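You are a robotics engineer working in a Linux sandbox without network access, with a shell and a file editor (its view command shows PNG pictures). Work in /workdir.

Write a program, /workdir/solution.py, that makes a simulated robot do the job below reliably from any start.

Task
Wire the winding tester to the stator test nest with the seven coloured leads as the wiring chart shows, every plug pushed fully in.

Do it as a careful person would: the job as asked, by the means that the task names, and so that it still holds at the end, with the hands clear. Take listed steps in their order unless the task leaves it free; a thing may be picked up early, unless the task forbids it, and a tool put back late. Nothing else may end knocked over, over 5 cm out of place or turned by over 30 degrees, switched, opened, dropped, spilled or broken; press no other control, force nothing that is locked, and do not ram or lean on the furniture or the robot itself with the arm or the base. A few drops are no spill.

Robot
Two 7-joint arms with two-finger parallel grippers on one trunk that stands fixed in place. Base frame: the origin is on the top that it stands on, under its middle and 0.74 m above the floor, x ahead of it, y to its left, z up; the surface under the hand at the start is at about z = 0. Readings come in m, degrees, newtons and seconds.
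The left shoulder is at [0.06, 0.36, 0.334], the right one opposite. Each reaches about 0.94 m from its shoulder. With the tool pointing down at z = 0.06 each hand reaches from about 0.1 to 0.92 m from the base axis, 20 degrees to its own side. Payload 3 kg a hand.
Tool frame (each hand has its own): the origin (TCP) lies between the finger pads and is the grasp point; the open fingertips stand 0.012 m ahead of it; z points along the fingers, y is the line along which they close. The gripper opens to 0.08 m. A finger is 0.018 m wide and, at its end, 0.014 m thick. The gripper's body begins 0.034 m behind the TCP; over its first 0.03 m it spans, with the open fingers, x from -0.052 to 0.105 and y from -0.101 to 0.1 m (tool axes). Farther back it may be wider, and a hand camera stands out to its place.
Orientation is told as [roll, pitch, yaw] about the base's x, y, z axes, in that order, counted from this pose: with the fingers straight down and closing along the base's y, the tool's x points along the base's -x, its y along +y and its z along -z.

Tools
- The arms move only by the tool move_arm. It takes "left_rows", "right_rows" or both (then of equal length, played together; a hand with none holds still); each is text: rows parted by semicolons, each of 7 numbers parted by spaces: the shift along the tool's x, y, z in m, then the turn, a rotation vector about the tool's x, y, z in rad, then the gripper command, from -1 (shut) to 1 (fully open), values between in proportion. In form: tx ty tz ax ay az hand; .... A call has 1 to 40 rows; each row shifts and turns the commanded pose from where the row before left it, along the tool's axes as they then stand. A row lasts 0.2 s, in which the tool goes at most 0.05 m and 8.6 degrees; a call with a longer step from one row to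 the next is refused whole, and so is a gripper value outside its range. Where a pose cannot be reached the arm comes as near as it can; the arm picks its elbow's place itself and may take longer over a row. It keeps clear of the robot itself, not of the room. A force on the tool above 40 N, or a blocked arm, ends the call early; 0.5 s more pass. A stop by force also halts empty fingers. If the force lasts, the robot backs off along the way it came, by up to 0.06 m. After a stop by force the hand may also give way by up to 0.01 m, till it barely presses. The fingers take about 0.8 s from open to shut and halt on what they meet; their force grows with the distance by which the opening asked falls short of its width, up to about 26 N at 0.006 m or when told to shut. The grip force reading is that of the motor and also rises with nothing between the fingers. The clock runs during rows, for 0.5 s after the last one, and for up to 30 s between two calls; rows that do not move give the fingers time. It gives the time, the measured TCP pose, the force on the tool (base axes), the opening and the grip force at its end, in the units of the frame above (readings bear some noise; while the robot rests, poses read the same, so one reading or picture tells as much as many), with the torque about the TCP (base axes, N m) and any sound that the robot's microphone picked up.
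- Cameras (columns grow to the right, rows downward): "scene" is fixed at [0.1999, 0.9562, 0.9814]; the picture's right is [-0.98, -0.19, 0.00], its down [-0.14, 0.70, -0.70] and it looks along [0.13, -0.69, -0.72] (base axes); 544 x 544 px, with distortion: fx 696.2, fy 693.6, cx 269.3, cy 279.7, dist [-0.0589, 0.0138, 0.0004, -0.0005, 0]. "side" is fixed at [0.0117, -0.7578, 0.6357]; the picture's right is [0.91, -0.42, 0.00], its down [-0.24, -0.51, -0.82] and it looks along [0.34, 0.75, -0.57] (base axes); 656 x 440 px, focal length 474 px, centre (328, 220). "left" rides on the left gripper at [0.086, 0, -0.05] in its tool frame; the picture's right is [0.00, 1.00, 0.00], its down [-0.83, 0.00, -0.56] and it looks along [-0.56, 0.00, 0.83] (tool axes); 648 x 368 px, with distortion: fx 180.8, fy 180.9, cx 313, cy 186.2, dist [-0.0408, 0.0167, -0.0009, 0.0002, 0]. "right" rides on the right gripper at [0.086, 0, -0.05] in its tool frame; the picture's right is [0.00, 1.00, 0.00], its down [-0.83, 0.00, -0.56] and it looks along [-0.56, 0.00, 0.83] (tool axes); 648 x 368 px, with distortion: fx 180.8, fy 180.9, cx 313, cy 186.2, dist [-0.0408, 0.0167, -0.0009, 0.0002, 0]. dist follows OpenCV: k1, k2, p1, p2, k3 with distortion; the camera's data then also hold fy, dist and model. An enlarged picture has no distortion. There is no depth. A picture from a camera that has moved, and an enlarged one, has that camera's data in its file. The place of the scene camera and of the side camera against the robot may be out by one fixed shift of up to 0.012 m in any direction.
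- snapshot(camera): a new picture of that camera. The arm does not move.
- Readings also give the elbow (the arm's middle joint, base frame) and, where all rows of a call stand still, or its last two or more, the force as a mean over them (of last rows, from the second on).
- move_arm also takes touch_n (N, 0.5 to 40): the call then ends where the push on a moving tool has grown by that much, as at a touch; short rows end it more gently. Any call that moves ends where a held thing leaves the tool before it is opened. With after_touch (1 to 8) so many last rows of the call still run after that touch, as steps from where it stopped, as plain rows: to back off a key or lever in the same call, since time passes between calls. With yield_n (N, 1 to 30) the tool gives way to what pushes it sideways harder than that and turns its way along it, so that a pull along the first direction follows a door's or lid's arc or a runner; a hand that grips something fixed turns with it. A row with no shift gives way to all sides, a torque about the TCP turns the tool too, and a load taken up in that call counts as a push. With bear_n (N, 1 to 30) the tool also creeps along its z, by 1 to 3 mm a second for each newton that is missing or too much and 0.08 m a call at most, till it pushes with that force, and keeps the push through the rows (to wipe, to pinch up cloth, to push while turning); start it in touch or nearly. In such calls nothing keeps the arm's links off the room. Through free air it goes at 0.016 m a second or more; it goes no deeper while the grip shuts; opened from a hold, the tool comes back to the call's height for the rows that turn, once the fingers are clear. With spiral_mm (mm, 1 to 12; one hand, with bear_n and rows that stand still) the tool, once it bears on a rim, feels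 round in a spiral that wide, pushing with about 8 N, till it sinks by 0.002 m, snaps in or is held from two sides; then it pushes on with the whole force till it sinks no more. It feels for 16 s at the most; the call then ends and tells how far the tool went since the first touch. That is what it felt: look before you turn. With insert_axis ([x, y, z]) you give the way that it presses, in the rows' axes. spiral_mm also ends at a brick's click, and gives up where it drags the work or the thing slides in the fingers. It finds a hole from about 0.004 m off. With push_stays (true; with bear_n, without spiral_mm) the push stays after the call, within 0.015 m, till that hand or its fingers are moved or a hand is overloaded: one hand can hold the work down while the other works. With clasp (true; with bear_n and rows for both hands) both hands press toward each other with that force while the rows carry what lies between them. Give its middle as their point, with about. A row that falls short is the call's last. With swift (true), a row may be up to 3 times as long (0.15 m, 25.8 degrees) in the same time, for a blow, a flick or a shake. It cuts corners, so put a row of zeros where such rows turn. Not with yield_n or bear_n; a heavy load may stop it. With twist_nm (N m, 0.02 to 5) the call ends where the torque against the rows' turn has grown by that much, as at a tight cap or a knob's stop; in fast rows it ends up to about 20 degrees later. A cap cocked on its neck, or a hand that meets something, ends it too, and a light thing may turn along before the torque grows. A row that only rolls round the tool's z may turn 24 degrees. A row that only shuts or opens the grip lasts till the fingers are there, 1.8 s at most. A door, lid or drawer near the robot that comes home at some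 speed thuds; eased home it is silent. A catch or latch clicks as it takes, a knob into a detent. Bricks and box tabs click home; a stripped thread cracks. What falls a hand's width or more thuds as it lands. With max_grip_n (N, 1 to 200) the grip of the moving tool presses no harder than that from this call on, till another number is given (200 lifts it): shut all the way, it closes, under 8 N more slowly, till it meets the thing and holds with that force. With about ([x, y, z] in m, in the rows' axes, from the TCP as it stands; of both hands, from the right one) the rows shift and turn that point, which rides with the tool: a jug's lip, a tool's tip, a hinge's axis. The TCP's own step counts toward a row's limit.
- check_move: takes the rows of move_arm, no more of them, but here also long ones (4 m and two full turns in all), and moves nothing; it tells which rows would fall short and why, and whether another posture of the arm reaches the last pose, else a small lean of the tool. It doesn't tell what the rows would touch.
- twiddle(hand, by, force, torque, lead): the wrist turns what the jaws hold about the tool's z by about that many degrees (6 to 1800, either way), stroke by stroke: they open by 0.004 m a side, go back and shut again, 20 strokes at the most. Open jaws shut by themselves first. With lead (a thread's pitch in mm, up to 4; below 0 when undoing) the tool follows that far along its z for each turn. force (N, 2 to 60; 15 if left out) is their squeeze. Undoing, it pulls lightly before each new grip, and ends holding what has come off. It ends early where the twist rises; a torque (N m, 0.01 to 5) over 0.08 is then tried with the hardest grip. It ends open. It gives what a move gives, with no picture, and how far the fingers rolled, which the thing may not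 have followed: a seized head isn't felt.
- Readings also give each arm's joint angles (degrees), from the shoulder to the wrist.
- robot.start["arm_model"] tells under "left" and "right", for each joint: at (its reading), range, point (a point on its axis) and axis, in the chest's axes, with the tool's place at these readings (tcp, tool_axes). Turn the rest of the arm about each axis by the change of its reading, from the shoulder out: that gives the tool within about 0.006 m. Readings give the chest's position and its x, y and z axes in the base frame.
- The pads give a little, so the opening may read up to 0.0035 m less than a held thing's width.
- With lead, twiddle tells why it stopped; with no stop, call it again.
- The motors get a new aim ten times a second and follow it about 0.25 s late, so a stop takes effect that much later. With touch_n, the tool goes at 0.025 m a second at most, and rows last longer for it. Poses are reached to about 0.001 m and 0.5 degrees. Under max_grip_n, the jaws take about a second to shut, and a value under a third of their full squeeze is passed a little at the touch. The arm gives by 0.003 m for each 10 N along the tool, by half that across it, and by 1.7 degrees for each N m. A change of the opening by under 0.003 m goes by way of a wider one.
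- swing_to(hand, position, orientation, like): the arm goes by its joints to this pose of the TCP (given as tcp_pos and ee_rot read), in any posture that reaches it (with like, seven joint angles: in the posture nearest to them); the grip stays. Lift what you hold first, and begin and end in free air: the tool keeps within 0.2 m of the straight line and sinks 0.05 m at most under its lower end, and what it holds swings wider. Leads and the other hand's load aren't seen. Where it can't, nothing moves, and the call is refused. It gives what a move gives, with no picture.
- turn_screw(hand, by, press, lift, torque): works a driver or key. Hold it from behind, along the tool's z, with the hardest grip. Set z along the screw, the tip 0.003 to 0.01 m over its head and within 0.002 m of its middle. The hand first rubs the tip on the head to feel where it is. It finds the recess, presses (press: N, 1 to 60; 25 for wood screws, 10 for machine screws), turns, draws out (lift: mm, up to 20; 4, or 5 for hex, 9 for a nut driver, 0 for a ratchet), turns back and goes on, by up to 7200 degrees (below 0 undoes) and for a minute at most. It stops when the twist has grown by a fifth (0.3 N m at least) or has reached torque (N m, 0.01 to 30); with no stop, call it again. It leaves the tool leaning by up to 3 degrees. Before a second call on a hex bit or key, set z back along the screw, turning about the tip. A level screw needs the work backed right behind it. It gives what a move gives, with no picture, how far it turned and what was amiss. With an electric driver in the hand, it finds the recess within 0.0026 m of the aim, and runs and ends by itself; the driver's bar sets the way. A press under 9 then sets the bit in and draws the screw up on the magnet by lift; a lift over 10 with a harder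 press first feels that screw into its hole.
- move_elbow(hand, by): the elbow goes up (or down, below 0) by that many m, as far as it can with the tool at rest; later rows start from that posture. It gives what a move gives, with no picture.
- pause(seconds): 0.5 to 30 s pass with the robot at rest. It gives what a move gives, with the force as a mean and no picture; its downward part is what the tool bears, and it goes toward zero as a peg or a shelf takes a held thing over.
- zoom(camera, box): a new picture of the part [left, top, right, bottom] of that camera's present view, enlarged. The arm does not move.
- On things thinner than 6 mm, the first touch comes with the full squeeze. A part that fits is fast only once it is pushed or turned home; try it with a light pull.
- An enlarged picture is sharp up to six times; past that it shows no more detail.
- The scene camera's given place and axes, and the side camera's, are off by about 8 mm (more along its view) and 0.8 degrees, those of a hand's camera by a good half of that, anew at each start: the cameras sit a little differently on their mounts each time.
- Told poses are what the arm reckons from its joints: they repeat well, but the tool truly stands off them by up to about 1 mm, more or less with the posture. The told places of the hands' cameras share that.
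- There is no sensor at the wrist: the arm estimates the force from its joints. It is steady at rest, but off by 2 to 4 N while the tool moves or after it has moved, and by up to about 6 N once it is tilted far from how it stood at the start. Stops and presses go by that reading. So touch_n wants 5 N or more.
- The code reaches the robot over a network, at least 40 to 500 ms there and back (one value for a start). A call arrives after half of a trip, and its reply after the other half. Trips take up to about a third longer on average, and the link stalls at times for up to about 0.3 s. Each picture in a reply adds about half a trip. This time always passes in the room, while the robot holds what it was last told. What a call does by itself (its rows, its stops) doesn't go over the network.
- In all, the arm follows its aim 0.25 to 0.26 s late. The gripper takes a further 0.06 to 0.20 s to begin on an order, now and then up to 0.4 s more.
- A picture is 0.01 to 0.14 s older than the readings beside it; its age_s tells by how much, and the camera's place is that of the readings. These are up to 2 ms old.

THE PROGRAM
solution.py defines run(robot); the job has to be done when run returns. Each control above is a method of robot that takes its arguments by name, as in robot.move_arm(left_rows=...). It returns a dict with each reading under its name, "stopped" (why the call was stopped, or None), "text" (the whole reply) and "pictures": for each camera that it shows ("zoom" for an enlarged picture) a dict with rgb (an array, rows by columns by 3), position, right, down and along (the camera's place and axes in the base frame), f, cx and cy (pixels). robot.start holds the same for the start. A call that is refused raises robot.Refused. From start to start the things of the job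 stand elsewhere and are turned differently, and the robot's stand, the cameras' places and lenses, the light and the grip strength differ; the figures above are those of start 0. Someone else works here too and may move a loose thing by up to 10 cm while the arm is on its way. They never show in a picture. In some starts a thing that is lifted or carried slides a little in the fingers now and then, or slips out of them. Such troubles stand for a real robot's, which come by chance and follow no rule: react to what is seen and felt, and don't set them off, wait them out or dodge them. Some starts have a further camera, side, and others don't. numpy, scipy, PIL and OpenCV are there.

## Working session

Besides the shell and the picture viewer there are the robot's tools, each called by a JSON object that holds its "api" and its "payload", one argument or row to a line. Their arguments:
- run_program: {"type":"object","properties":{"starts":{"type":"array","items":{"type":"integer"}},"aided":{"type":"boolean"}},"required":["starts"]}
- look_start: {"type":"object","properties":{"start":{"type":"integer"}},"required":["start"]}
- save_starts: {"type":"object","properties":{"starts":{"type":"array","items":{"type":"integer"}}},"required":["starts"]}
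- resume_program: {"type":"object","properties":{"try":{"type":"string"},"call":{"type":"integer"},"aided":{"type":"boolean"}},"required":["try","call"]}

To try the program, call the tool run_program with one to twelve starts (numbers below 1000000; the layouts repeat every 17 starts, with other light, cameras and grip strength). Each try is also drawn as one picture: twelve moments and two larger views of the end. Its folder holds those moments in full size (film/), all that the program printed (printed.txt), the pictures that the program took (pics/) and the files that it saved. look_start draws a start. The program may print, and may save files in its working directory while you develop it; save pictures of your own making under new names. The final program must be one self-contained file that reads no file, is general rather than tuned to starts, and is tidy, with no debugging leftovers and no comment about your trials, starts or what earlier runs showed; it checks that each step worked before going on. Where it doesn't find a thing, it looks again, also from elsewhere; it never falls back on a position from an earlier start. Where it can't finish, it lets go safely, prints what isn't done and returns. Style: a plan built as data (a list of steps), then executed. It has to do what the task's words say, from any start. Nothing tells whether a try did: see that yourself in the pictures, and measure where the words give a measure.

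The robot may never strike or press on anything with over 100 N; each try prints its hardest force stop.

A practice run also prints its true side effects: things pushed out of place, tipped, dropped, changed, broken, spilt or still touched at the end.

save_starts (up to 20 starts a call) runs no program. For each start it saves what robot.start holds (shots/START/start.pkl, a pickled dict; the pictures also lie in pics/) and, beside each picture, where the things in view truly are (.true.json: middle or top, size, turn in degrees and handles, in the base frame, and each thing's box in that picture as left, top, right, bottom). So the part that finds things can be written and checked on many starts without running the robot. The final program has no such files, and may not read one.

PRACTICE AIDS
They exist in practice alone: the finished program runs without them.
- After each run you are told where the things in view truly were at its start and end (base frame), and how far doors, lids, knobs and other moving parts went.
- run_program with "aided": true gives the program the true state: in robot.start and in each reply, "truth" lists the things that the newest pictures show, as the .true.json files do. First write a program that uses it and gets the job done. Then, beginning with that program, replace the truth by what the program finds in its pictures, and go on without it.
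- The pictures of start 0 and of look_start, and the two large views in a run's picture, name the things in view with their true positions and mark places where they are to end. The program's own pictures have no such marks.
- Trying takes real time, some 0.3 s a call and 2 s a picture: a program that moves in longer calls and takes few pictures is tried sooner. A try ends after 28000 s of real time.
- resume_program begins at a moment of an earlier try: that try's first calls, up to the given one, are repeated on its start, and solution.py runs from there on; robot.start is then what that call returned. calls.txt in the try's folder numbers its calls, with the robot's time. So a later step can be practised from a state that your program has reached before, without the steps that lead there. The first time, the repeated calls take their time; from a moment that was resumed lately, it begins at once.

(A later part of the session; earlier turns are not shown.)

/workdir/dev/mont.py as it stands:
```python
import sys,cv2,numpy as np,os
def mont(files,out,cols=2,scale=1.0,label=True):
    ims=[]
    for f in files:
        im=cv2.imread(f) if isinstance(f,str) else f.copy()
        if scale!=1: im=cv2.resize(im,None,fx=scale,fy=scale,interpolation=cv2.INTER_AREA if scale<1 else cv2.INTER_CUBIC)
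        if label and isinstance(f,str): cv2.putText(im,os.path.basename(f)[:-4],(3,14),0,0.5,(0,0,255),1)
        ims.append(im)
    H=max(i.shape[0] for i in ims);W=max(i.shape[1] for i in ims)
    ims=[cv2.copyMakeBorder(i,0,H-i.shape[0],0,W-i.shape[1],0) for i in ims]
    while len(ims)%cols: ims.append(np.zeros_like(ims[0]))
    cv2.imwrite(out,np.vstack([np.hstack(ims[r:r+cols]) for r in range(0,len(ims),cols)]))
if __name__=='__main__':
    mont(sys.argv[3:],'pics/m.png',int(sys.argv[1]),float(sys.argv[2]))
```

{"api": "run_program", "payload": {
  "starts": [0,1,2,3,5,6,9,10,11,13,14,16],
  "aided": true
}}

```text
start 0: the program ran to its end; ended at 7 s after 9 calls; force stops 0; side effects: none; picture: runs/005_start0/film.png
truly, at the start (base frame, m): white test lead middle [0.135, 0.035, 0.003]; white plug middle [0.187, 0.3, 0.006], turned 160.0 degrees; white plug middle [0.083, -0.23, 0.006], turned 108.0 degrees; red test lead middle [0.212, -0.038, 0.003]; red plug middle [0.243, 0.228, 0.006], turned -159.0 degrees; red plug middle [0.19, -0.307, 0.006], turned -21.0 degrees; green test lead middle [0.241, -0.123, 0.003]; green plug middle [0.163, 0.133, 0.006], turned -156.0 degrees; green plug middle [0.291, -0.386, 0.006], turned 18.0 degrees; black test lead middle [0.306, 0.008, 0.003]; black plug middle [0.305, 0.278, 0.006], turned 173.0 degrees; black plug middle [0.308, -0.262, 0.006], turned 84.0 degrees; yellow test lead middle [0.329, -0.08, 0.003]; yellow plug middle [0.327, 0.19, 0.006], turned 8.0 degrees; yellow plug middle [0.33, -0.35, 0.006], turned 166.0 degrees; orange test lead middle [0.386, 0.091, 0.003]
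truly, at the end (base frame, m): white test lead middle [0.135, 0.035, 0.003]; white plug middle [0.187, 0.3, 0.006], turned 160.0 degrees; red test lead middle [0.212, -0.038, 0.003]; red plug middle [0.243, 0.228, 0.006], turned -159.0 degrees; red plug middle [0.19, -0.307, 0.006], turned -21.0 degrees; green test lead middle [0.241, -0.123, 0.003]; green plug middle [0.163, 0.133, 0.006], turned -156.0 degrees; green plug middle [0.291, -0.386, 0.006], turned 18.0 degrees; black test lead middle [0.306, 0.008, 0.003]; black plug middle [0.305, 0.278, 0.006], turned 173.0 degrees; black plug middle [0.308, -0.262, 0.006], turned 84.0 degrees; yellow test lead middle [0.329, -0.08, 0.003]; yellow plug middle [0.327, 0.19, 0.006], turned 8.0 degrees; yellow plug middle [0.33, -0.35, 0.006], turned 166.0 degrees; orange test lead middle [0.386, 0.091, 0.003]; orange plug middle [0.404, 0.358, 0.006], turned 179.0 degrees
ERR [0.32, 0.28, 0.13] [0.32, -0.35, 0.13] time_s: 6.5
left_tcp_pos: [0.304, 0.1766, 0.1693]
left_ee_rot: [0.0, -15.1, -8.2]
left_ft_force: [0.4, -0.1, -0.7]
left_ft_torque: [0.17, -0.17, 0.3]
left_width: 0.08
left_finger_force: 0.0
left_joint angles: [-10.1, -61.5, 77.1, 173.8, 78.0, 48.3, -13.8]
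left_elbow: [-0.19, 0.2342, 0.501]
right_tcp_pos: [0.3017, -0.1828, 0.1771]
right_ee_rot: [0.0, -14.9, 2.9]
right_ft_force: [1.0, 0.3, 0.7]
right_ft_torque: [-0.08, 0.13, -0.03]
right_width: 0.08
right_finger_force: 0.0
right_joint angles: [-13.1, -83.6, 82.5, 173.7, 84.5, 69.7, -10.4]
right_elbow: [-0.2261, -0.2091, 0.3802]
right hand out of reach, approached as far as the arm can: row 1 (row 1: joint 4 at its end (1 is at the shoulder); short by 0.025 m and 5.0 degrees)
left joints allow a turn about the tool's z of: [190.0, -130.0]
right joints allow a turn about the tool's z of: [130.0, -200.0]
chest position: [0.0002, -0.0, 0.3338]
chest axes: [[1.0, 0.0, 0.0], [0.0, 1.0, 0.0], [0.0, 0.0, 1.0]]

start 1: the program ran to its end; ended at 9 s after 9 calls; force stops 0; side effects: none; picture: runs/005_start1/film.png
truly, at the start (base frame, m): white test lead middle [0.167, 0.065, 0.003]; white plug middle [0.192, 0.334, 0.006], turned 168.0 degrees; white plug middle [0.143, -0.204, 0.006], turned 130.0 degrees; red test lead middle [0.254, 0.06, 0.003]; red plug middle [0.254, 0.33, 0.006], turned 39.0 degrees; red plug middle [0.253, -0.21, 0.006], turned 140.0 degrees; green test lead middle [0.265, -0.04, 0.003]; green plug middle [0.266, 0.23, 0.006], turned 176.0 degrees; green plug middle [0.266, -0.31, 0.006], turned 166.0 degrees; black test lead middle [0.296, 0.095, 0.003]; black plug middle [0.301, 0.366, 0.006], turned 173.0 degrees; black plug middle [0.292, -0.174, 0.006], turned 132.0 degrees; yellow test lead middle [0.424, -0.045, 0.003]; yellow plug middle [0.419, 0.225, 0.006], turned 177.0 degrees; yellow plug middle [0.43, -0.315, 0.006], turned 175.0 degrees; orange test lead middle [0.376, 0.121, 0.003]
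truly, at the end (base frame, m): white test lead middle [0.167, 0.065, 0.003]; white plug middle [0.192, 0.334, 0.006], turned 168.0 degrees; red test lead middle [0.254, 0.06, 0.003]; red plug middle [0.254, 0.33, 0.006], turned 39.0 degrees; red plug middle [0.253, -0.21, 0.006], turned 140.0 degrees; green test lead middle [0.265, -0.04, 0.003]; green plug middle [0.266, 0.23, 0.006], turned 176.0 degrees; green plug middle [0.266, -0.31, 0.006], turned 166.0 degrees; black test lead middle [0.296, 0.095, 0.003]; black plug middle [0.301, 0.366, 0.006], turned 173.0 degrees; black plug middle [0.292, -0.174, 0.006], turned 132.0 degrees; yellow test lead middle [0.424, -0.045, 0.003]; yellow plug middle [0.419, 0.225, 0.006], turned 177.0 degrees; yellow plug middle [0.43, -0.315, 0.006], turned 175.0 degrees; orange test lead middle [0.376, 0.121, 0.003]; orange plug middle [0.388, 0.391, 0.006], turned 169.0 degrees
ERR [0.32, 0.28, 0.13] [0.32, -0.35, 0.13] time_s: 7.7
left_tcp_pos: [0.3043, 0.1762, 0.1698]
left_ee_rot: [0.0, -15.2, -7.9]
left_ft_force: [-0.9, -0.3, -2.0]
left_ft_torque: [0.05, -0.02, 0.16]
left_width: 0.0801
left_finger_force: 0.1
left_joint angles: [-9.8, -60.7, 76.8, 173.9, 77.4, 47.4, -13.1]
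left_elbow: [-0.189, 0.2358, 0.5051]
right_tcp_pos: [0.3039, -0.1868, 0.175]
right_ee_rot: [0.0, -14.9, 4.0]
right_ft_force: [0.5, -0.4, 0.9]
right_ft_torque: [-0.16, 0.09, 0.15]
right_width: 0.0801
right_finger_force: 0.0
right_joint angles: [-15.2, -98.6, 87.0, 173.9, 91.3, 84.4, -13.0]
right_elbow: [-0.2201, -0.198, 0.291]
right hand out of reach, approached as far as the arm can: row 1 (row 1: joint 2, 4 at its end (1 is at the shoulder); short by 0.02 m and 4.0 degrees)
left joints allow a turn about the tool's z of: [190.0, -130.0]
right joints allow a turn about the tool's z of: [130.0, -190.0]
chest position: [0.0001, -0.0001, 0.3341]
chest axes: [[1.0, 0.0, 0.0], [0.0, 1.0, 0.0], [0.0, 0.0, 1.0]]

start 2: the program ran to its end; ended at 9 s after 9 calls; force stops 0; side effects: none; picture: runs/005_start2/film.png
truly, at the start (base frame, m): white test lead middle [0.198, -0.063, 0.003]; white plug middle [0.186, 0.207, 0.006], turned 175.0 degrees; white plug middle [0.211, -0.332, 0.006], turned 138.0 degrees; red test lead middle [0.241, -0.042, 0.003]; red plug middle [0.238, 0.228, 0.006], turned 40.0 degrees; red plug middle [0.243, -0.312, 0.006], turned 140.0 degrees; green test lead middle [0.264, -0.139, 0.003]; green plug middle [0.268, 0.131, 0.006], turned 175.0 degrees; green plug middle [0.261, -0.409, 0.006], turned 166.0 degrees; black test lead middle [0.297, -0.052, 0.003]; black plug middle [0.292, 0.218, 0.006], turned 175.0 degrees; black plug middle [0.303, -0.322, 0.006], turned 135.0 degrees; yellow test lead middle [0.33, -0.13, 0.003]; yellow plug middle [0.33, 0.14, 0.006], turned 178.0 degrees; yellow plug middle [0.33, -0.4, 0.006], turned 177.0 degrees; orange test lead middle [0.407, -0.011, 0.003]
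truly, at the end (base frame, m): white test lead middle [0.198, -0.063, 0.003]; white plug middle [0.186, 0.207, 0.006], turned 175.0 degrees; white plug middle [0.211, -0.332, 0.006], turned 138.0 degrees; red test lead middle [0.241, -0.042, 0.003]; red plug middle [0.238, 0.228, 0.006], turned 40.0 degrees; red plug middle [0.243, -0.312, 0.006], turned 140.0 degrees; green test lead middle [0.264, -0.139, 0.003]; green plug middle [0.268, 0.131, 0.006], turned 175.0 degrees; green plug middle [0.261, -0.409, 0.006], turned 166.0 degrees; black test lead middle [0.297, -0.052, 0.003]; black plug middle [0.292, 0.218, 0.006], turned 175.0 degrees; black plug middle [0.303, -0.322, 0.006], turned 135.0 degrees; yellow test lead middle [0.33, -0.13, 0.003]; yellow plug middle [0.33, 0.14, 0.006], turned 178.0 degrees; yellow plug middle [0.33, -0.4, 0.006], turned 177.0 degrees; orange test lead middle [0.407, -0.011, 0.003]
ERR [0.32, 0.28, 0.13] [0.32, -0.35, 0.13] time_s: 8.1
left_tcp_pos: [0.3035, 0.1763, 0.1697]
left_ee_rot: [0.1, -15.2, -8.0]
left_ft_force: [-0.5, 0.0, 1.4]
left_ft_torque: [-0.13, 0.02, -0.09]
left_width: 0.0799
left_finger_force: 0.1
left_joint angles: [-9.8, -61.4, 77.1, 173.9, 77.8, 48.0, -13.3]
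left_elbow: [-0.1912, 0.235, 0.502]
right_tcp_pos: [0.3012, -0.1824, 0.1763]
right_ee_rot: [-0.1, -15.0, 2.6]
right_ft_force: [-0.7, 0.0, -1.0]
right_ft_torque: [0.23, -0.15, 0.05]
right_width: 0.0799
right_finger_force: 0.1
right_joint angles: [-12.7, -82.5, 82.4, 173.7, 83.9, 68.5, -9.5]
right_elbow: [-0.2262, -0.2121, 0.386]
right hand out of reach, approached as far as the arm can: row 1 (row 1: joint 4 at its end (1 is at the shoulder); short by 0.025 m and 5.0 degrees)
left joints allow a turn about the tool's z of: [190.0, -130.0]
right joints allow a turn about the tool's z of: [130.0, -200.0]
chest position: [-0.0001, -0.0, 0.3338]
chest axes: [[1.0, 0.0, 0.0], [0.0, 1.0, 0.0], [0.0, 0.0, 1.0]]

start 3: the program ran to its end; ended at 7 s after 9 calls; force stops 0; side effects: none; picture: runs/005_start3/film.png
truly, at the start (base frame, m): white test lead middle [0.2, 0.048, 0.003]; white plug middle [0.208, 0.318, 0.006], turned 171.0 degrees; white plug middle [0.192, -0.222, 0.006], turned 134.0 degrees; red test lead middle [0.237, 0.04, 0.003]; red plug middle [0.243, 0.31, 0.006], turned 38.0 degrees; red plug middle [0.231, -0.23, 0.006], turned 138.0 degrees; green test lead middle [0.26, -0.044, 0.003]; green plug middle [0.264, 0.226, 0.006], turned 175.0 degrees; green plug middle [0.257, -0.314, 0.006], turned 166.0 degrees; black test lead middle [0.293, 0.064, 0.003]; black plug middle [0.287, 0.334, 0.006], turned 175.0 degrees; black plug middle [0.301, -0.206, 0.006], turned 135.0 degrees; yellow test lead middle [0.33, -0.03, 0.003]; yellow plug middle [0.33, 0.24, 0.006], turned 178.0 degrees; yellow plug middle [0.33, -0.3, 0.006], turned 177.0 degrees; orange test lead middle [0.355, 0.05, 0.003]
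truly, at the end (base frame, m): white test lead middle [0.2, 0.048, 0.003]; white plug middle [0.208, 0.318, 0.006], turned 171.0 degrees; white plug middle [0.192, -0.222, 0.006], turned 134.0 degrees; red test lead middle [0.237, 0.04, 0.003]; red plug middle [0.243, 0.31, 0.006], turned 38.0 degrees; red plug middle [0.231, -0.23, 0.006], turned 138.0 degrees; green test lead middle [0.26, -0.044, 0.003]; green plug middle [0.264, 0.226, 0.006], turned 175.0 degrees; green plug middle [0.257, -0.314, 0.006], turned 166.0 degrees; black test lead middle [0.293, 0.064, 0.003]; black plug middle [0.287, 0.334, 0.006], turned 175.0 degrees; black plug middle [0.301, -0.206, 0.006], turned 135.0 degrees; yellow test lead middle [0.33, -0.03, 0.003]; yellow plug middle [0.33, 0.24, 0.006], turned 178.0 degrees; yellow plug middle [0.33, -0.3, 0.006], turned 177.0 degrees; orange test lead middle [0.355, 0.05, 0.003]
ERR [0.32, 0.28, 0.13] [0.32, -0.35, 0.13] time_s: 6.4
left_tcp_pos: [0.3039, 0.1761, 0.1696]
left_ee_rot: [-0.1, -15.2, -7.9]
left_ft_force: [0.7, -1.4, -0.2]
left_ft_torque: [0.25, 0.23, 0.0]
left_width: 0.0801
left_finger_force: 0.1
left_joint angles: [-10.1, -61.8, 77.3, 173.8, 78.2, 48.5, -13.6]
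left_elbow: [-0.192, 0.233, 0.499]
right_tcp_pos: [0.302, -0.1825, 0.1764]
right_ee_rot: [-0.1, -14.8, 2.9]
right_ft_force: [0.9, 0.4, 0.8]
right_ft_torque: [-0.12, 0.28, -0.09]
right_width: 0.0801
right_finger_force: 0.1
right_joint angles: [-13.2, -83.4, 82.6, 173.6, 84.4, 69.6, -10.2]
right_elbow: [-0.2258, -0.209, 0.3809]
right hand out of reach, approached as far as the arm can: row 1 (row 1: joint 4 at its end (1 is at the shoulder); short by 0.025 m and 5.0 degrees)
left joints allow a turn about the tool's z of: [190.0, -130.0]
right joints allow a turn about the tool's z of: [130.0, -200.0]
chest position: [-0.0, -0.0002, 0.3341]
chest axes: [[1.0, 0.0, 0.0], [0.0, 1.0, 0.0], [0.0, 0.0, 1.0]]
head pan, tilt: [11.5, 60.5]

start 5: the program ran to its end; ended at 7 s after 9 calls; force stops 0; side effects: none; picture: runs/005_start5/film.png
truly, at the start (base frame, m): white test lead middle [0.18, -0.281, 0.003]; white plug middle [0.221, -0.016, 0.006], turned -52.0 degrees; white plug middle [0.18, -0.55, 0.006], turned 180.0 degrees; red test lead middle [0.175, -0.06, 0.003]; red plug middle [0.115, 0.203, 0.006], turned 79.0 degrees; red plug middle [0.24, -0.323, 0.006], turned 130.0 degrees; green test lead middle [0.378, -0.314, 0.003]; green plug middle [0.413, -0.046, 0.006], turned 101.0 degrees; green plug middle [0.346, -0.582, 0.006], turned 4.0 degrees; black test lead middle [0.26, -0.16, 0.003]; black plug middle [0.211, 0.106, 0.006], turned -167.0 degrees; black plug middle [0.307, -0.425, 0.006], turned 48.0 degrees; yellow test lead middle [0.35, -0.101, 0.003]; yellow plug middle [0.29, 0.163, 0.006], turned -173.0 degrees; yellow plug middle [0.427, -0.359, 0.006], turned -167.0 degrees; orange test lead middle [0.362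, -0.108, 0.004]
truly, at the end (base frame, m): white test lead middle [0.18, -0.281, 0.003]; white plug middle [0.221, -0.016, 0.006], turned -52.0 degrees; white plug middle [0.18, -0.55, 0.006], turned 180.0 degrees; red test lead middle [0.175, -0.06, 0.003]; red plug middle [0.115, 0.203, 0.006], turned 79.0 degrees; red plug middle [0.24, -0.323, 0.006], turned 130.0 degrees; green test lead middle [0.378, -0.314, 0.003]; green plug middle [0.413, -0.046, 0.006], turned 101.0 degrees; green plug middle [0.346, -0.582, 0.006], turned 4.0 degrees; black test lead middle [0.26, -0.16, 0.003]; black plug middle [0.211, 0.106, 0.006], turned -167.0 degrees; black plug middle [0.307, -0.425, 0.006], turned 48.0 degrees; yellow test lead middle [0.35, -0.101, 0.003]; yellow plug middle [0.29, 0.163, 0.006], turned -173.0 degrees; yellow plug middle [0.427, -0.359, 0.006], turned -167.0 degrees; orange test lead middle [0.362, -0.108, 0.004]
ERR [0.32, 0.28, 0.13] [0.32, -0.35, 0.13] time_s: 6.5
left_tcp_pos: [0.3042, 0.1764, 0.169]
left_ee_rot: [0.1, -14.9, -8.0]
left_ft_force: [-0.1, -0.4, -1.5]
left_ft_torque: [-0.06, -0.02, 0.13]
left_width: 0.08
left_finger_force: 0.1
left_joint angles: [-10.5, -61.8, 77.4, 173.6, 78.0, 48.8, -13.7]
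left_elbow: [-0.1909, 0.2321, 0.4992]
right_tcp_pos: [0.3017, -0.1824, 0.1761]
right_ee_rot: [-0.2, -15.0, 2.6]
right_ft_force: [3.4, -0.6, 1.3]
right_ft_torque: [-0.04, 0.47, -0.15]
right_width: 0.08
right_finger_force: 0.0
right_joint angles: [-13.0, -83.6, 82.8, 173.7, 84.4, 69.6, -9.7]
right_elbow: [-0.2269, -0.21, 0.379]
right hand out of reach, approached as far as the arm can: row 1 (row 1: joint 4 at its end (1 is at the shoulder); short by 0.025 m and 5.0 degrees)
left joints allow a turn about the tool's z of: [190.0, -130.0]
right joints allow a turn about the tool's z of: [130.0, -200.0]
chest position: [0.0001, 0.0, 0.334]
chest axes: [[1.0, 0.0, 0.0], [0.0, 1.0, 0.0], [0.0, 0.0, 1.0]]

start 6: the program ran to its end; ended at 10 s after 9 calls; force stops 0; side effects: none; picture: runs/005_start6/film.png
truly, at the start (base frame, m): white test lead middle [0.24, -0.115, 0.003]; white plug middle [0.179, 0.148, 0.006], turned 169.0 degrees; white plug middle [0.301, -0.378, 0.006], turned 171.0 degrees; red test lead middle [0.259, 0.109, 0.003]; red plug middle [0.273, 0.378, 0.006], turned 45.0 degrees; red plug middle [0.212, -0.153, 0.007], turned -116.0 degrees; green test lead middle [0.399, -0.118, 0.004]; green plug middle [0.439, 0.149, 0.007], turned -160.0 degrees; green plug middle [0.365, -0.386, 0.006], turned 14.0 degrees; black test lead middle [0.419, 0.077, 0.003]; black plug middle [0.416, 0.347, 0.006], turned 163.0 degrees; black plug middle [0.421, -0.193, 0.007], turned -100.0 degrees; yellow test lead middle [0.279, 0.002, 0.003]; yellow plug middle [0.217, 0.261, 0.007], turned -141.0 degrees; yellow plug middle [0.3, -0.267, 0.006], turned 89.0 degrees; orange test lead middle [0.359, 0.079, 0.003]
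truly, at the end (base frame, m): white test lead middle [0.24, -0.115, 0.003]; white plug middle [0.179, 0.148, 0.006], turned 169.0 degrees; white plug middle [0.301, -0.378, 0.006], turned 171.0 degrees; red test lead middle [0.259, 0.109, 0.003]; red plug middle [0.273, 0.378, 0.006], turned 45.0 degrees; red plug middle [0.212, -0.153, 0.007], turned -116.0 degrees; green test lead middle [0.399, -0.118, 0.004]; green plug middle [0.439, 0.149, 0.007], turned -160.0 degrees; green plug middle [0.365, -0.386, 0.006], turned 14.0 degrees; black test lead middle [0.419, 0.077, 0.003]; black plug middle [0.416, 0.347, 0.006], turned 163.0 degrees; black plug middle [0.421, -0.193, 0.007], turned -100.0 degrees; yellow test lead middle [0.279, 0.002, 0.003]; yellow plug middle [0.217, 0.261, 0.007], turned -141.0 degrees; yellow plug middle [0.3, -0.267, 0.006], turned 89.0 degrees; orange test lead middle [0.359, 0.079, 0.003]
ERR [0.32, 0.28, 0.13] [0.32, -0.35, 0.13] time_s: 8.4
left_tcp_pos: [0.3041, 0.1757, 0.1698]
left_ee_rot: [-0.1, -15.1, -8.2]
left_ft_force: [1.4, -0.6, 0.0]
left_ft_torque: [-0.15, -0.41, 0.28]
left_width: 0.08
left_finger_force: 0.1
left_joint angles: [-10.1, -61.5, 77.1, 173.8, 78.1, 48.3, -13.9]
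left_elbow: [-0.191, 0.234, 0.501]
right_tcp_pos: [0.3046, -0.1865, 0.175]
right_ee_rot: [-0.1, -15.0, 4.0]
right_ft_force: [-0.9, 0.4, -1.2]
right_ft_torque: [-0.06, -0.32, -0.04]
right_width: 0.08
right_finger_force: 0.0
right_joint angles: [-15.3, -98.7, 87.1, 173.8, 91.3, 84.3, -12.9]
right_elbow: [-0.2201, -0.1979, 0.291]
right hand out of reach, approached as far as the arm can: row 1 (row 1: joint 2, 4 at its end (1 is at the shoulder); short by 0.02 m and 4.0 degrees)
left joints allow a turn about the tool's z of: [190.0, -130.0]
right joints allow a turn about the tool's z of: [130.0, -190.0]
chest position: [0.0001, -0.0001, 0.3339]
chest axes: [[1.0, 0.0, 0.0], [0.0, 1.0, 0.0], [0.0, 0.0, 1.0]]

start 9: the program ran to its end; ended at 6 s after 9 calls; force stops 0; side effects: none; picture: runs/005_start9/film.png
truly, at the start (base frame, m): white test lead middle [0.224, -0.166, 0.003]; white plug middle [0.208, 0.103, 0.006], turned 163.0 degrees; white plug middle [0.237, -0.436, 0.006], turned 153.0 degrees; red test lead middle [0.204, -0.066, 0.003]; red plug middle [0.173, 0.202, 0.006], turned 17.0 degrees; red plug middle [0.239, -0.334, 0.007], turned -80.0 degrees; green test lead middle [0.284, -0.147, 0.003]; green plug middle [0.272, 0.123, 0.006], turned 167.0 degrees; green plug middle [0.298, -0.417, 0.006], turned 110.0 degrees; black test lead middle [0.31, -0.053, 0.003]; black plug middle [0.32, 0.216, 0.006], turned 171.0 degrees; black plug middle [0.313, -0.322, 0.006], turned 165.0 degrees; yellow test lead middle [0.344, -0.145, 0.003]; yellow plug middle [0.333, 0.124, 0.006], turned 179.0 degrees; yellow plug middle [0.356, -0.415, 0.006], turned 176.0 degrees; orange test lead middle [0.416, -0.158, 0.003]
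truly, at the end (base frame, m): white test lead middle [0.224, -0.166, 0.003]; white plug middle [0.208, 0.103, 0.006], turned 163.0 degrees; white plug middle [0.237, -0.436, 0.006], turned 153.0 degrees; red test lead middle [0.204, -0.066, 0.003]; red plug middle [0.173, 0.202, 0.006], turned 17.0 degrees; red plug middle [0.239, -0.334, 0.007], turned -80.0 degrees; green test lead middle [0.284, -0.147, 0.003]; green plug middle [0.272, 0.123, 0.006], turned 167.0 degrees; green plug middle [0.298, -0.417, 0.006], turned 110.0 degrees; black test lead middle [0.31, -0.053, 0.003]; black plug middle [0.32, 0.216, 0.006], turned 171.0 degrees; black plug middle [0.313, -0.322, 0.006], turned 165.0 degrees; yellow test lead middle [0.344, -0.145, 0.003]; yellow plug middle [0.333, 0.124, 0.006], turned 179.0 degrees; yellow plug middle [0.356, -0.415, 0.006], turned 176.0 degrees; orange test lead middle [0.416, -0.158, 0.003]
ERR [0.32, 0.28, 0.13] [0.32, -0.35, 0.13] time_s: 5.8
left_tcp_pos: [0.3038, 0.1758, 0.1695]
left_ee_rot: [-0.1, -15.2, -8.0]
left_ft_force: [2.0, -0.5, 1.0]
left_ft_torque: [0.14, 0.27, 0.06]
left_width: 0.08
left_finger_force: 0.1
left_joint angles: [-9.8, -61.1, 77.0, 173.9, 77.9, 47.8, -13.5]
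left_elbow: [-0.1901, 0.235, 0.5031]
right_tcp_pos: [0.3013, -0.1829, 0.1762]
right_ee_rot: [0.1, -15.0, 2.7]
right_ft_force: [0.9, 2.5, 0.6]
right_ft_torque: [-0.12, 0.13, 0.09]
right_width: 0.08
right_finger_force: 0.1
right_joint angles: [-13.0, -84.7, 83.0, 173.8, 85.2, 70.7, -10.1]
right_elbow: [-0.2271, -0.2099, 0.373]
right hand out of reach, approached as far as the arm can: row 1 (row 1: joint 4 at its end (1 is at the shoulder); short by 0.025 m and 5.0 degrees)
left joints allow a turn about the tool's z of: [190.0, -130.0]
right joints allow a turn about the tool's z of: [130.0, -200.0]
chest position: [-0.0, -0.0001, 0.334]
chest axes: [[1.0, 0.0, 0.0], [0.0, 1.0, 0.0], [0.0, 0.0, 1.0]]
head pan, tilt: [-11.5, 62.4]

start 10: the program ran to its end; ended at 8 s after 9 calls; force stops 0; side effects: none; picture: runs/005_start10/film.png
truly, at the start (base frame, m): white test lead middle [0.197, 0.156, 0.003]; white plug middle [0.182, 0.425, 0.006], turned 174.0 degrees; white plug middle [0.213, -0.114, 0.006], turned 119.0 degrees; red test lead middle [0.239, 0.133, 0.005]; red plug middle [0.256, 0.4, 0.006], turned 169.0 degrees; red plug middle [0.277, -0.133, 0.006], turned 11.0 degrees; green test lead middle [0.25, 0.057, 0.004]; green plug middle [0.269, 0.327, 0.006], turned 180.0 degrees; green plug middle [0.241, -0.211, 0.006], turned 5.0 degrees; black test lead middle [0.435, 0.206, 0.003]; black plug middle [0.449, 0.476, 0.006], turned 171.0 degrees; black plug middle [0.421, -0.063, 0.006], turned 130.0 degrees; yellow test lead middle [0.317, 0.04, 0.003]; yellow plug middle [0.329, 0.31, 0.006], turned 174.0 degrees; yellow plug middle [0.307, -0.23, 0.006], turned 171.0 degrees; orange test lead middle [0.366, 0.159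, 0.003]
truly, at the end (base frame, m): white test lead middle [0.197, 0.156, 0.003]; white plug middle [0.182, 0.425, 0.006], turned 174.0 degrees; white plug middle [0.213, -0.114, 0.006], turned 119.0 degrees; red test lead middle [0.239, 0.133, 0.005]; red plug middle [0.256, 0.4, 0.006], turned 169.0 degrees; red plug middle [0.277, -0.133, 0.006], turned 11.0 degrees; green test lead middle [0.25, 0.057, 0.004]; green plug middle [0.269, 0.327, 0.006], turned 180.0 degrees; green plug middle [0.241, -0.211, 0.006], turned 5.0 degrees; black test lead middle [0.435, 0.206, 0.003]; black plug middle [0.449, 0.476, 0.006], turned 171.0 degrees; black plug middle [0.421, -0.063, 0.006], turned 130.0 degrees; yellow test lead middle [0.317, 0.04, 0.003]; yellow plug middle [0.329, 0.31, 0.006], turned 174.0 degrees; yellow plug middle [0.307, -0.23, 0.006], turned 171.0 degrees; orange test lead middle [0.366, 0.159, 0.003]
ERR [0.32, 0.28, 0.13] [0.32, -0.35, 0.13] time_s: 8.1
left_tcp_pos: [0.3036, 0.1762, 0.1697]
left_ee_rot: [-0.1, -15.0, -8.0]
left_ft_force: [0.6, -1.7, 0.2]
left_ft_torque: [0.05, -0.09, 0.1]
left_width: 0.0801
left_finger_force: 0.1
left_joint angles: [-10.1, -61.6, 77.1, 173.8, 77.9, 48.6, -13.6]
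left_elbow: [-0.191, 0.2341, 0.4999]
right_tcp_pos: [0.3037, -0.1862, 0.1758]
right_ee_rot: [-0.3, -14.9, 4.0]
right_ft_force: [0.7, 0.4, -0.2]
right_ft_torque: [-0.17, 0.17, -0.02]
right_width: 0.0801
right_finger_force: 0.2
right_joint angles: [-15.1, -96.9, 86.4, 173.7, 90.2, 82.7, -12.8]
right_elbow: [-0.2221, -0.1978, 0.3012]
right hand out of reach, approached as far as the arm can: row 1 (row 1: joint 2, 4 at its end (1 is at the shoulder); short by 0.02 m and 4.0 degrees)
left joints allow a turn about the tool's z of: [190.0, -130.0]
right joints allow a turn about the tool's z of: [130.0, -190.0]
chest position: [-0.0002, -0.0, 0.334]
chest axes: [[1.0, 0.0, 0.0], [0.0, 1.0, 0.0], [0.0, 0.0, 1.0]]

start 11: the program ran to its end; ended at 11 s after 9 calls; force stops 0; side effects: none; picture: runs/005_start11/film.png
truly, at the start (base frame, m): white test lead middle [0.17, -0.069, 0.003]; white plug middle [0.165, 0.201, 0.006], turned 177.0 degrees; white plug middle [0.182, -0.337, 0.006], turned -177.0 degrees; red test lead middle [0.213, 0.054, 0.002]; red plug middle [0.244, 0.322, 0.006], turned 93.0 degrees; red plug middle [0.174, -0.213, 0.007], turned 84.0 degrees; green test lead middle [0.39, -0.22, 0.003]; green plug middle [0.434, 0.045, 0.007], turned -105.0 degrees; green plug middle [0.376, -0.485, 0.006], turned 96.0 degrees; black test lead middle [0.286, -0.067, 0.003]; black plug middle [0.292, 0.203, 0.006], turned -179.0 degrees; black plug middle [0.287, -0.336, 0.006], turned -164.0 degrees; yellow test lead middle [0.411, -0.058, 0.003]; yellow plug middle [0.422, 0.207, 0.006], turned 152.0 degrees; yellow plug middle [0.423, -0.327, 0.006], turned 155.0 degrees; orange test lead middle [0.32, 0.006, 0.004]
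truly, at the end (base frame, m): white test lead middle [0.17, -0.069, 0.003]; white plug middle [0.165, 0.201, 0.006], turned 177.0 degrees; white plug middle [0.182, -0.337, 0.006], turned -177.0 degrees; red test lead middle [0.213, 0.054, 0.002]; red plug middle [0.244, 0.322, 0.006], turned 93.0 degrees; red plug middle [0.174, -0.213, 0.007], turned 84.0 degrees; green test lead middle [0.39, -0.22, 0.003]; green plug middle [0.434, 0.045, 0.007], turned -105.0 degrees; green plug middle [0.376, -0.485, 0.006], turned 96.0 degrees; black test lead middle [0.286, -0.067, 0.003]; black plug middle [0.292, 0.203, 0.006], turned -179.0 degrees; black plug middle [0.287, -0.336, 0.006], turned -164.0 degrees; yellow test lead middle [0.411, -0.058, 0.003]; yellow plug middle [0.422, 0.207, 0.006], turned 152.0 degrees; yellow plug middle [0.423, -0.327, 0.006], turned 155.0 degrees; orange test lead middle [0.32, 0.006, 0.004]
ERR [0.32, 0.28, 0.13] [0.32, -0.35, 0.13] time_s: 9.1
left_tcp_pos: [0.3044, 0.176, 0.1697]
left_ee_rot: [0.0, -15.1, -8.0]
left_ft_force: [-1.1, -0.8, 1.4]
left_ft_torque: [0.1, -0.07, 0.1]
left_width: 0.08
left_finger_force: 0.1
left_joint angles: [-10.2, -61.6, 77.2, 173.7, 77.9, 48.4, -13.5]
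left_elbow: [-0.191, 0.233, 0.4999]
right_tcp_pos: [0.3018, -0.1823, 0.1766]
right_ee_rot: [0.0, -14.8, 2.6]
right_ft_force: [-0.2, -1.0, -1.0]
right_ft_torque: [0.1, -0.05, -0.18]
right_width: 0.08
right_finger_force: 0.1
right_joint angles: [-13.3, -84.6, 82.9, 173.6, 84.9, 70.8, -10.1]
right_elbow: [-0.226, -0.2079, 0.3739]
right hand out of reach, approached as far as the arm can: row 1 (row 1: joint 4 at its end (1 is at the shoulder); short by 0.025 m and 5.0 degrees)
left joints allow a turn about the tool's z of: [190.0, -130.0]
right joints allow a turn about the tool's z of: [130.0, -200.0]
chest position: [0.0001, 0.0, 0.334]
chest axes: [[1.0, 0.0, 0.0], [0.0, 1.0, 0.0], [0.0, 0.0, 1.0]]

start 13: the program ran to its end; ended at 9 s after 9 calls; force stops 0; side effects: none; picture: runs/005_start13/film.png
truly, at the start (base frame, m): white test lead middle [0.184, 0.151, 0.003]; white plug middle [0.196, 0.421, 0.006], turned 170.0 degrees; white plug middle [0.171, -0.118, 0.006], turned 133.0 degrees; red test lead middle [0.234, 0.233, 0.003]; red plug middle [0.278, 0.499, 0.006], turned 30.0 degrees; red plug middle [0.189, -0.034, 0.006], turned 130.0 degrees; green test lead middle [0.274, 0.056, 0.003]; green plug middle [0.269, 0.326, 0.006], turned 177.0 degrees; green plug middle [0.281, -0.214, 0.006], turned 168.0 degrees; black test lead middle [0.431, 0.019, 0.003]; black plug middle [0.421, 0.289, 0.006], turned 175.0 degrees; black plug middle [0.441, -0.251, 0.006], turned 117.0 degrees; yellow test lead middle [0.325, 0.12, 0.003]; yellow plug middle [0.324, 0.389, 0.006], turned 177.0 degrees; yellow plug middle [0.327, -0.151, 0.006], turned 174.0 degrees; orange test lead middle [0.407, 0.201, 0.003]
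truly, at the end (base frame, m): white test lead middle [0.184, 0.151, 0.003]; white plug middle [0.196, 0.421, 0.006], turned 170.0 degrees; white plug middle [0.171, -0.118, 0.006], turned 133.0 degrees; red test lead middle [0.234, 0.233, 0.003]; red plug middle [0.278, 0.499, 0.006], turned 30.0 degrees; red plug middle [0.189, -0.034, 0.006], turned 130.0 degrees; green test lead middle [0.274, 0.056, 0.003]; green plug middle [0.269, 0.326, 0.006], turned 177.0 degrees; green plug middle [0.281, -0.214, 0.006], turned 168.0 degrees; black test lead middle [0.431, 0.019, 0.003]; black plug middle [0.421, 0.289, 0.006], turned 175.0 degrees; black plug middle [0.441, -0.251, 0.006], turned 117.0 degrees; yellow test lead middle [0.325, 0.12, 0.003]; yellow plug middle [0.324, 0.389, 0.006], turned 177.0 degrees; yellow plug middle [0.327, -0.151, 0.006], turned 174.0 degrees; orange test lead middle [0.407, 0.201, 0.003]
ERR [0.32, 0.28, 0.13] [0.32, -0.35, 0.13] time_s: 8.2
left_tcp_pos: [0.3041, 0.1756, 0.1695]
left_ee_rot: [0.4, -15.1, -8.1]
left_ft_force: [-2.1, -2.2, 0.4]
left_ft_torque: [0.13, -0.3, 0.01]
left_width: 0.0801
left_finger_force: 0.0
left_joint angles: [-9.9, -60.7, 77.0, 173.7, 77.0, 47.4, -13.0]
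left_elbow: [-0.189, 0.2351, 0.5051]
right_tcp_pos: [0.3038, -0.1863, 0.1754]
right_ee_rot: [0.0, -15.0, 3.8]
right_ft_force: [-1.0, 2.0, 0.2]
right_ft_torque: [-0.28, -0.12, -0.08]
right_width: 0.0801
right_finger_force: 0.1
right_joint angles: [-15.1, -98.7, 87.0, 173.9, 91.2, 84.3, -12.6]
right_elbow: [-0.2209, -0.199, 0.291]
right hand out of reach, approached as far as the arm can: row 1 (row 1: joint 2, 4 at its end (1 is at the shoulder); short by 0.02 m and 4.0 degrees)
left joints allow a turn about the tool's z of: [190.0, -130.0]
right joints allow a turn about the tool's z of: [130.0, -190.0]
chest position: [0.0002, 0.0001, 0.3338]
chest axes: [[1.0, 0.0, 0.0], [0.0, 1.0, 0.0], [0.0, 0.0, 1.0]]
head pan, tilt: [9.9, 59.2]

start 14: the program ran to its end; ended at 9 s after 9 calls; force stops 0; side effects: none; picture: runs/005_start14/film.png
truly, at the start (base frame, m): white test lead middle [0.205, -0.02, 0.003]; white plug middle [0.17, 0.248, 0.006], turned 179.0 degrees; white plug middle [0.236, -0.288, 0.006], turned 62.0 degrees; red test lead middle [0.207, 0.123, 0.003]; red plug middle [0.224, 0.391, 0.006], turned -1.0 degrees; red plug middle [0.147, -0.136, 0.006], turned 162.0 degrees; green test lead middle [0.273, 0.005, 0.003]; green plug middle [0.271, 0.275, 0.006], turned 176.0 degrees; green plug middle [0.276, -0.265, 0.006], turned 167.0 degrees; black test lead middle [0.315, 0.154, 0.003]; black plug middle [0.326, 0.424, 0.006], turned 171.0 degrees; black plug middle [0.305, -0.116, 0.006], turned 131.0 degrees; yellow test lead middle [0.387, -0.066, 0.004]; yellow plug middle [0.378, 0.201, 0.007], turned 11.0 degrees; yellow plug middle [0.386, -0.334, 0.006], turned -170.0 degrees; orange test lead middle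 [0.348, 0.071, 0.003]
truly, at the end (base frame, m): white test lead middle [0.205, -0.02, 0.003]; white plug middle [0.17, 0.248, 0.006], turned 179.0 degrees; white plug middle [0.236, -0.288, 0.006], turned 62.0 degrees; red test lead middle [0.207, 0.123, 0.003]; red plug middle [0.224, 0.391, 0.006], turned -1.0 degrees; red plug middle [0.147, -0.136, 0.006], turned 162.0 degrees; green test lead middle [0.273, 0.005, 0.003]; green plug middle [0.271, 0.275, 0.006], turned 176.0 degrees; green plug middle [0.276, -0.265, 0.006], turned 167.0 degrees; black test lead middle [0.315, 0.154, 0.003]; black plug middle [0.326, 0.424, 0.006], turned 171.0 degrees; black plug middle [0.305, -0.116, 0.006], turned 131.0 degrees; yellow test lead middle [0.387, -0.066, 0.004]; yellow plug middle [0.378, 0.201, 0.007], turned 11.0 degrees; yellow plug middle [0.386, -0.334, 0.006], turned -170.0 degrees; orange test lead middle [0.348, 0.071, 0.003]
ERR [0.32, 0.28, 0.13] [0.32, -0.35, 0.13] time_s: 8.1
left_tcp_pos: [0.3034, 0.1761, 0.1698]
left_ee_rot: [0.0, -15.1, -8.2]
left_ft_force: [0.5, 2.0, -0.3]
left_ft_torque: [-0.26, -0.06, -0.02]
left_width: 0.08
left_finger_force: 0.1
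left_joint angles: [-10.3, -62.9, 77.6, 173.8, 78.6, 49.7, -13.9]
left_elbow: [-0.194, 0.2321, 0.4938]
right_tcp_pos: [0.3034, -0.1862, 0.1755]
right_ee_rot: [-0.1, -14.7, 3.8]
right_ft_force: [0.4, 0.4, -0.9]
right_ft_torque: [0.04, 0.17, 0.06]
right_width: 0.08
right_finger_force: 0.1
right_joint angles: [-15.4, -98.7, 86.8, 173.7, 90.9, 84.7, -12.7]
right_elbow: [-0.2201, -0.1978, 0.2909]
right hand out of reach, approached as far as the arm can: row 1 (row 1: joint 2, 4 at its end (1 is at the shoulder); short by 0.02 m and 4.0 degrees)
left joints allow a turn about the tool's z of: [190.0, -130.0]
right joints allow a turn about the tool's z of: [130.0, -190.0]
chest position: [0.0001, -0.0001, 0.3339]
chest axes: [[1.0, 0.0, 0.0], [0.0, 1.0, 0.0], [0.0, 0.0, 1.0]]
head pan, tilt: [2.5, 57.7]

start 16: the program ran to its end; ended at 7 s after 9 calls; force stops 0; side effects: none; picture: runs/005_start16/film.png
truly, at the start (base frame, m): white test lead middle [0.145, -0.039, 0.003]; white plug middle [0.123, 0.23, 0.006], turned 178.0 degrees; white plug middle [0.168, -0.308, 0.006], turned 140.0 degrees; red test lead middle [0.237, -0.097, 0.003]; red plug middle [0.243, 0.173, 0.006], turned 38.0 degrees; red plug middle [0.231, -0.367, 0.006], turned 138.0 degrees; green test lead middle [0.273, -0.13, 0.003]; green plug middle [0.274, 0.14, 0.006], turned 177.0 degrees; green plug middle [0.274, -0.4, 0.006], turned 171.0 degrees; black test lead middle [0.386, 0.051, 0.003]; black plug middle [0.386, 0.321, 0.006], turned -178.0 degrees; black plug middle [0.42, -0.211, 0.007], turned -62.0 degrees; yellow test lead middle [0.327, -0.172, 0.003]; yellow plug middle [0.33, 0.098, 0.006], turned 172.0 degrees; yellow plug middle [0.324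, -0.442, 0.006], turned 164.0 degrees; orange test lead middle [0.346, -0.077, 0.003]
truly, at the end (base frame, m): white test lead middle [0.145, -0.039, 0.003]; white plug middle [0.123, 0.23, 0.006], turned 178.0 degrees; white plug middle [0.168, -0.308, 0.006], turned 140.0 degrees; red test lead middle [0.237, -0.097, 0.003]; red plug middle [0.243, 0.173, 0.006], turned 38.0 degrees; red plug middle [0.231, -0.367, 0.006], turned 138.0 degrees; green test lead middle [0.273, -0.13, 0.003]; green plug middle [0.274, 0.14, 0.006], turned 177.0 degrees; green plug middle [0.274, -0.4, 0.006], turned 171.0 degrees; black test lead middle [0.386, 0.051, 0.003]; black plug middle [0.386, 0.321, 0.006], turned -178.0 degrees; black plug middle [0.42, -0.211, 0.007], turned -62.0 degrees; yellow test lead middle [0.327, -0.172, 0.003]; yellow plug middle [0.33, 0.098, 0.006], turned 172.0 degrees; yellow plug middle [0.324, -0.442, 0.006], turned 164.0 degrees; orange test lead middle [0.346, -0.077, 0.003]
ERR [0.32, 0.28, 0.13] [0.32, -0.35, 0.13] time_s: 6.5
left_tcp_pos: [0.3038, 0.1722, 0.1714]
left_ee_rot: [0.2, -15.1, -6.6]
left_ft_force: [0.9, -1.3, -1.5]
left_ft_torque: [0.11, 0.07, 0.21]
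left_width: 0.0799
left_finger_force: 0.1
left_joint angles: [-7.6, -55.0, 73.7, 173.8, 72.2, 41.9, -8.6]
left_elbow: [-0.173, 0.2489, 0.534]
right_tcp_pos: [0.3039, -0.1858, 0.1753]
right_ee_rot: [-0.1, -14.7, 4.0]
right_ft_force: [0.0, 0.6, 2.0]
right_ft_torque: [-0.01, -0.01, 0.21]
right_width: 0.0799
right_finger_force: 0.1
right_joint angles: [-15.4, -98.6, 86.8, 173.7, 91.0, 84.6, -12.9]
right_elbow: [-0.2199, -0.1969, 0.2911]
right hand out of reach, approached as far as the arm can: row 1 (row 1: joint 2, 4 at its end (1 is at the shoulder); short by 0.02 m and 4.0 degrees)
left joints allow a turn about the tool's z of: [200.0, -130.0]
right joints allow a turn about the tool's z of: [130.0, -190.0]
chest position: [-0.0, -0.0002, 0.3341]
chest axes: [[1.0, 0.0, 0.0], [0.0, 1.0, 0.0], [0.0, 0.0, 1.0]]
```

```bash
cd /workdir; ls runs; ls runs/005*/pics
```

```text
002_start0
003_start0
004_start0
005_start0
005_start1
005_start10
005_start11
005_start13
005_start14
005_start16
005_start2
005_start3
005_start5
005_start6
005_start9
runs/005_start0/pics:
000_left.json
000_left.png
000_right.json
000_right.png
000_scene.json
000_scene.png
000_side.json
000_side.png
002_zoom.json
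002_zoom.png
003_zoom.json
003_zoom.png
005_zoom.json
005_zoom.png
006_zoom.json
006_zoom.png
009_zoom.json
009_zoom.png
010_zoom.json
010_zoom.png

runs/005_start1/pics:
000_left.json
000_left.png
000_right.json
000_right.png
000_scene.json
000_scene.png
000_side.json
000_side.png
002_zoom.json
002_zoom.png
003_zoom.json
003_zoom.png
005_zoom.json
005_zoom.png
007_zoom.json
007_zoom.png
009_zoom.json
009_zoom.png
010_zoom.json
010_zoom.png

runs/005_start10/pics:
000_left.json
000_left.png
000_right.json
000_right.png
000_scene.json
000_scene.png
000_side.json
000_side.png
002_zoom.json
002_zoom.png
003_zoom.json
003_zoom.png
006_zoom.json
006_zoom.png
007_zoom.json
007_zoom.png
009_zoom.json
009_zoom.png
010_zoom.json
010_zoom.png

runs/005_start11/pics:
000_left.json
000_left.png
000_right.json
000_right.png
000_scene.json
000_scene.png
000_side.json
000_side.png
002_zoom.json
002_zoom.png
003_zoom.json
003_zoom.png
006_zoom.json
006_zoom.png
007_zoom.json
007_zoom.png
009_zoom.json
009_zoom.png
010_zoom.json
010_zoom.png

runs/005_start13/pics:
000_left.json
000_left.png
000_right.json
000_right.png
000_scene.json
000_scene.png
000_side.json
000_side.png
002_zoom.json
002_zoom.png
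003_zoom.json
003_zoom.png
006_zoom.json
006_zoom.png
007_zoom.json
007_zoom.png
009_zoom.json
009_zoom.png
010_zoom.json
010_zoom.png

runs/005_start14/pics:
000_left.json
000_left.png
000_right.json
000_right.png
000_scene.json
000_scene.png
000_side.json
000_side.png
002_zoom.json
002_zoom.png
003_zoom.json
003_zoom.png
006_zoom.json
006_zoom.png
007_zoom.json
007_zoom.png
009_zoom.json
009_zoom.png
010_zoom.json
010_zoom.png

runs/005_start16/pics:
000_left.json
000_left.png
000_right.json
000_right.png
000_scene.json
000_scene.png
000_side.json
000_side.png
002_zoom.json
002_zoom.png
003_zoom.json
003_zoom.png
005_zoom.json
005_zoom.png
006_zoom.json
006_zoom.png
009_zoom.json
009_zoom.png
010_zoom.json
010_zoom.png

runs/005_start2/pics:
000_left.json
000_left.png
000_right.json
000_right.png
000_scene.json
000_scene.png
000_side.json
000_side.png
002_zoom.json
002_zoom.png
003_zoom.json
003_zoom.png
006_zoom.json
006_zoom.png
007_zoom.json
007_zoom.png
009_zoom.json
009_zoom.png
010_zoom.json
010_zoom.png

runs/005_start3/pics:
000_left.json
000_left.png
000_right.json
000_right.png
000_scene.json
000_scene.png
000_side.json
000_side.png
002_zoom.json
002_zoom.png
003_zoom.json
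003_zoom.png
005_zoom.json
005_zoom.png
006_zoom.json
006_zoom.png
009_zoom.json
009_zoom.png
010_zoom.json
010_zoom.png

runs/005_start5/pics:
000_left.json
000_left.png
000_right.json
000_right.png
000_scene.json
000_scene.png
000_side.json
000_side.png
002_zoom.json
002_zoom.png
003_zoom.json
003_zoom.png
005_zoom.json
005_zoom.png
007_zoom.json
007_zoom.png
009_zoom.json
009_zoom.png
010_zoom.json
010_zoom.png

runs/005_start6/pics:
000_left.json
000_left.png
000_right.json
000_right.png
000_scene.json
000_scene.png
000_side.json
000_side.png
002_zoom.json
002_zoom.png
003_zoom.json
003_zoom.png
006_zoom.json
006_zoom.png
007_zoom.json
007_zoom.png
009_zoom.json
009_zoom.png
010_zoom.json
010_zoom.png

runs/005_start9/pics:
000_left.json
000_left.png
000_right.json
000_right.png
000_scene.json
000_scene.png
000_side.json
000_side.png
002_zoom.json
002_zoom.png
003_zoom.json
003_zoom.png
005_zoom.json
005_zoom.png
006_zoom.json
006_zoom.png
009_zoom.json
009_zoom.png
010_zoom.json
010_zoom.png
```

```bash
cd /workdir; python3 dev/mont.py 3 1 runs/005_start{0,5,6,11,13,14}/pics/002_zoom.png runs/005_start{0,5,6}/pics/003_zoom.png runs/005_start{0,5,6}/pics/010_zoom.png
```

```text
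(no output)
```

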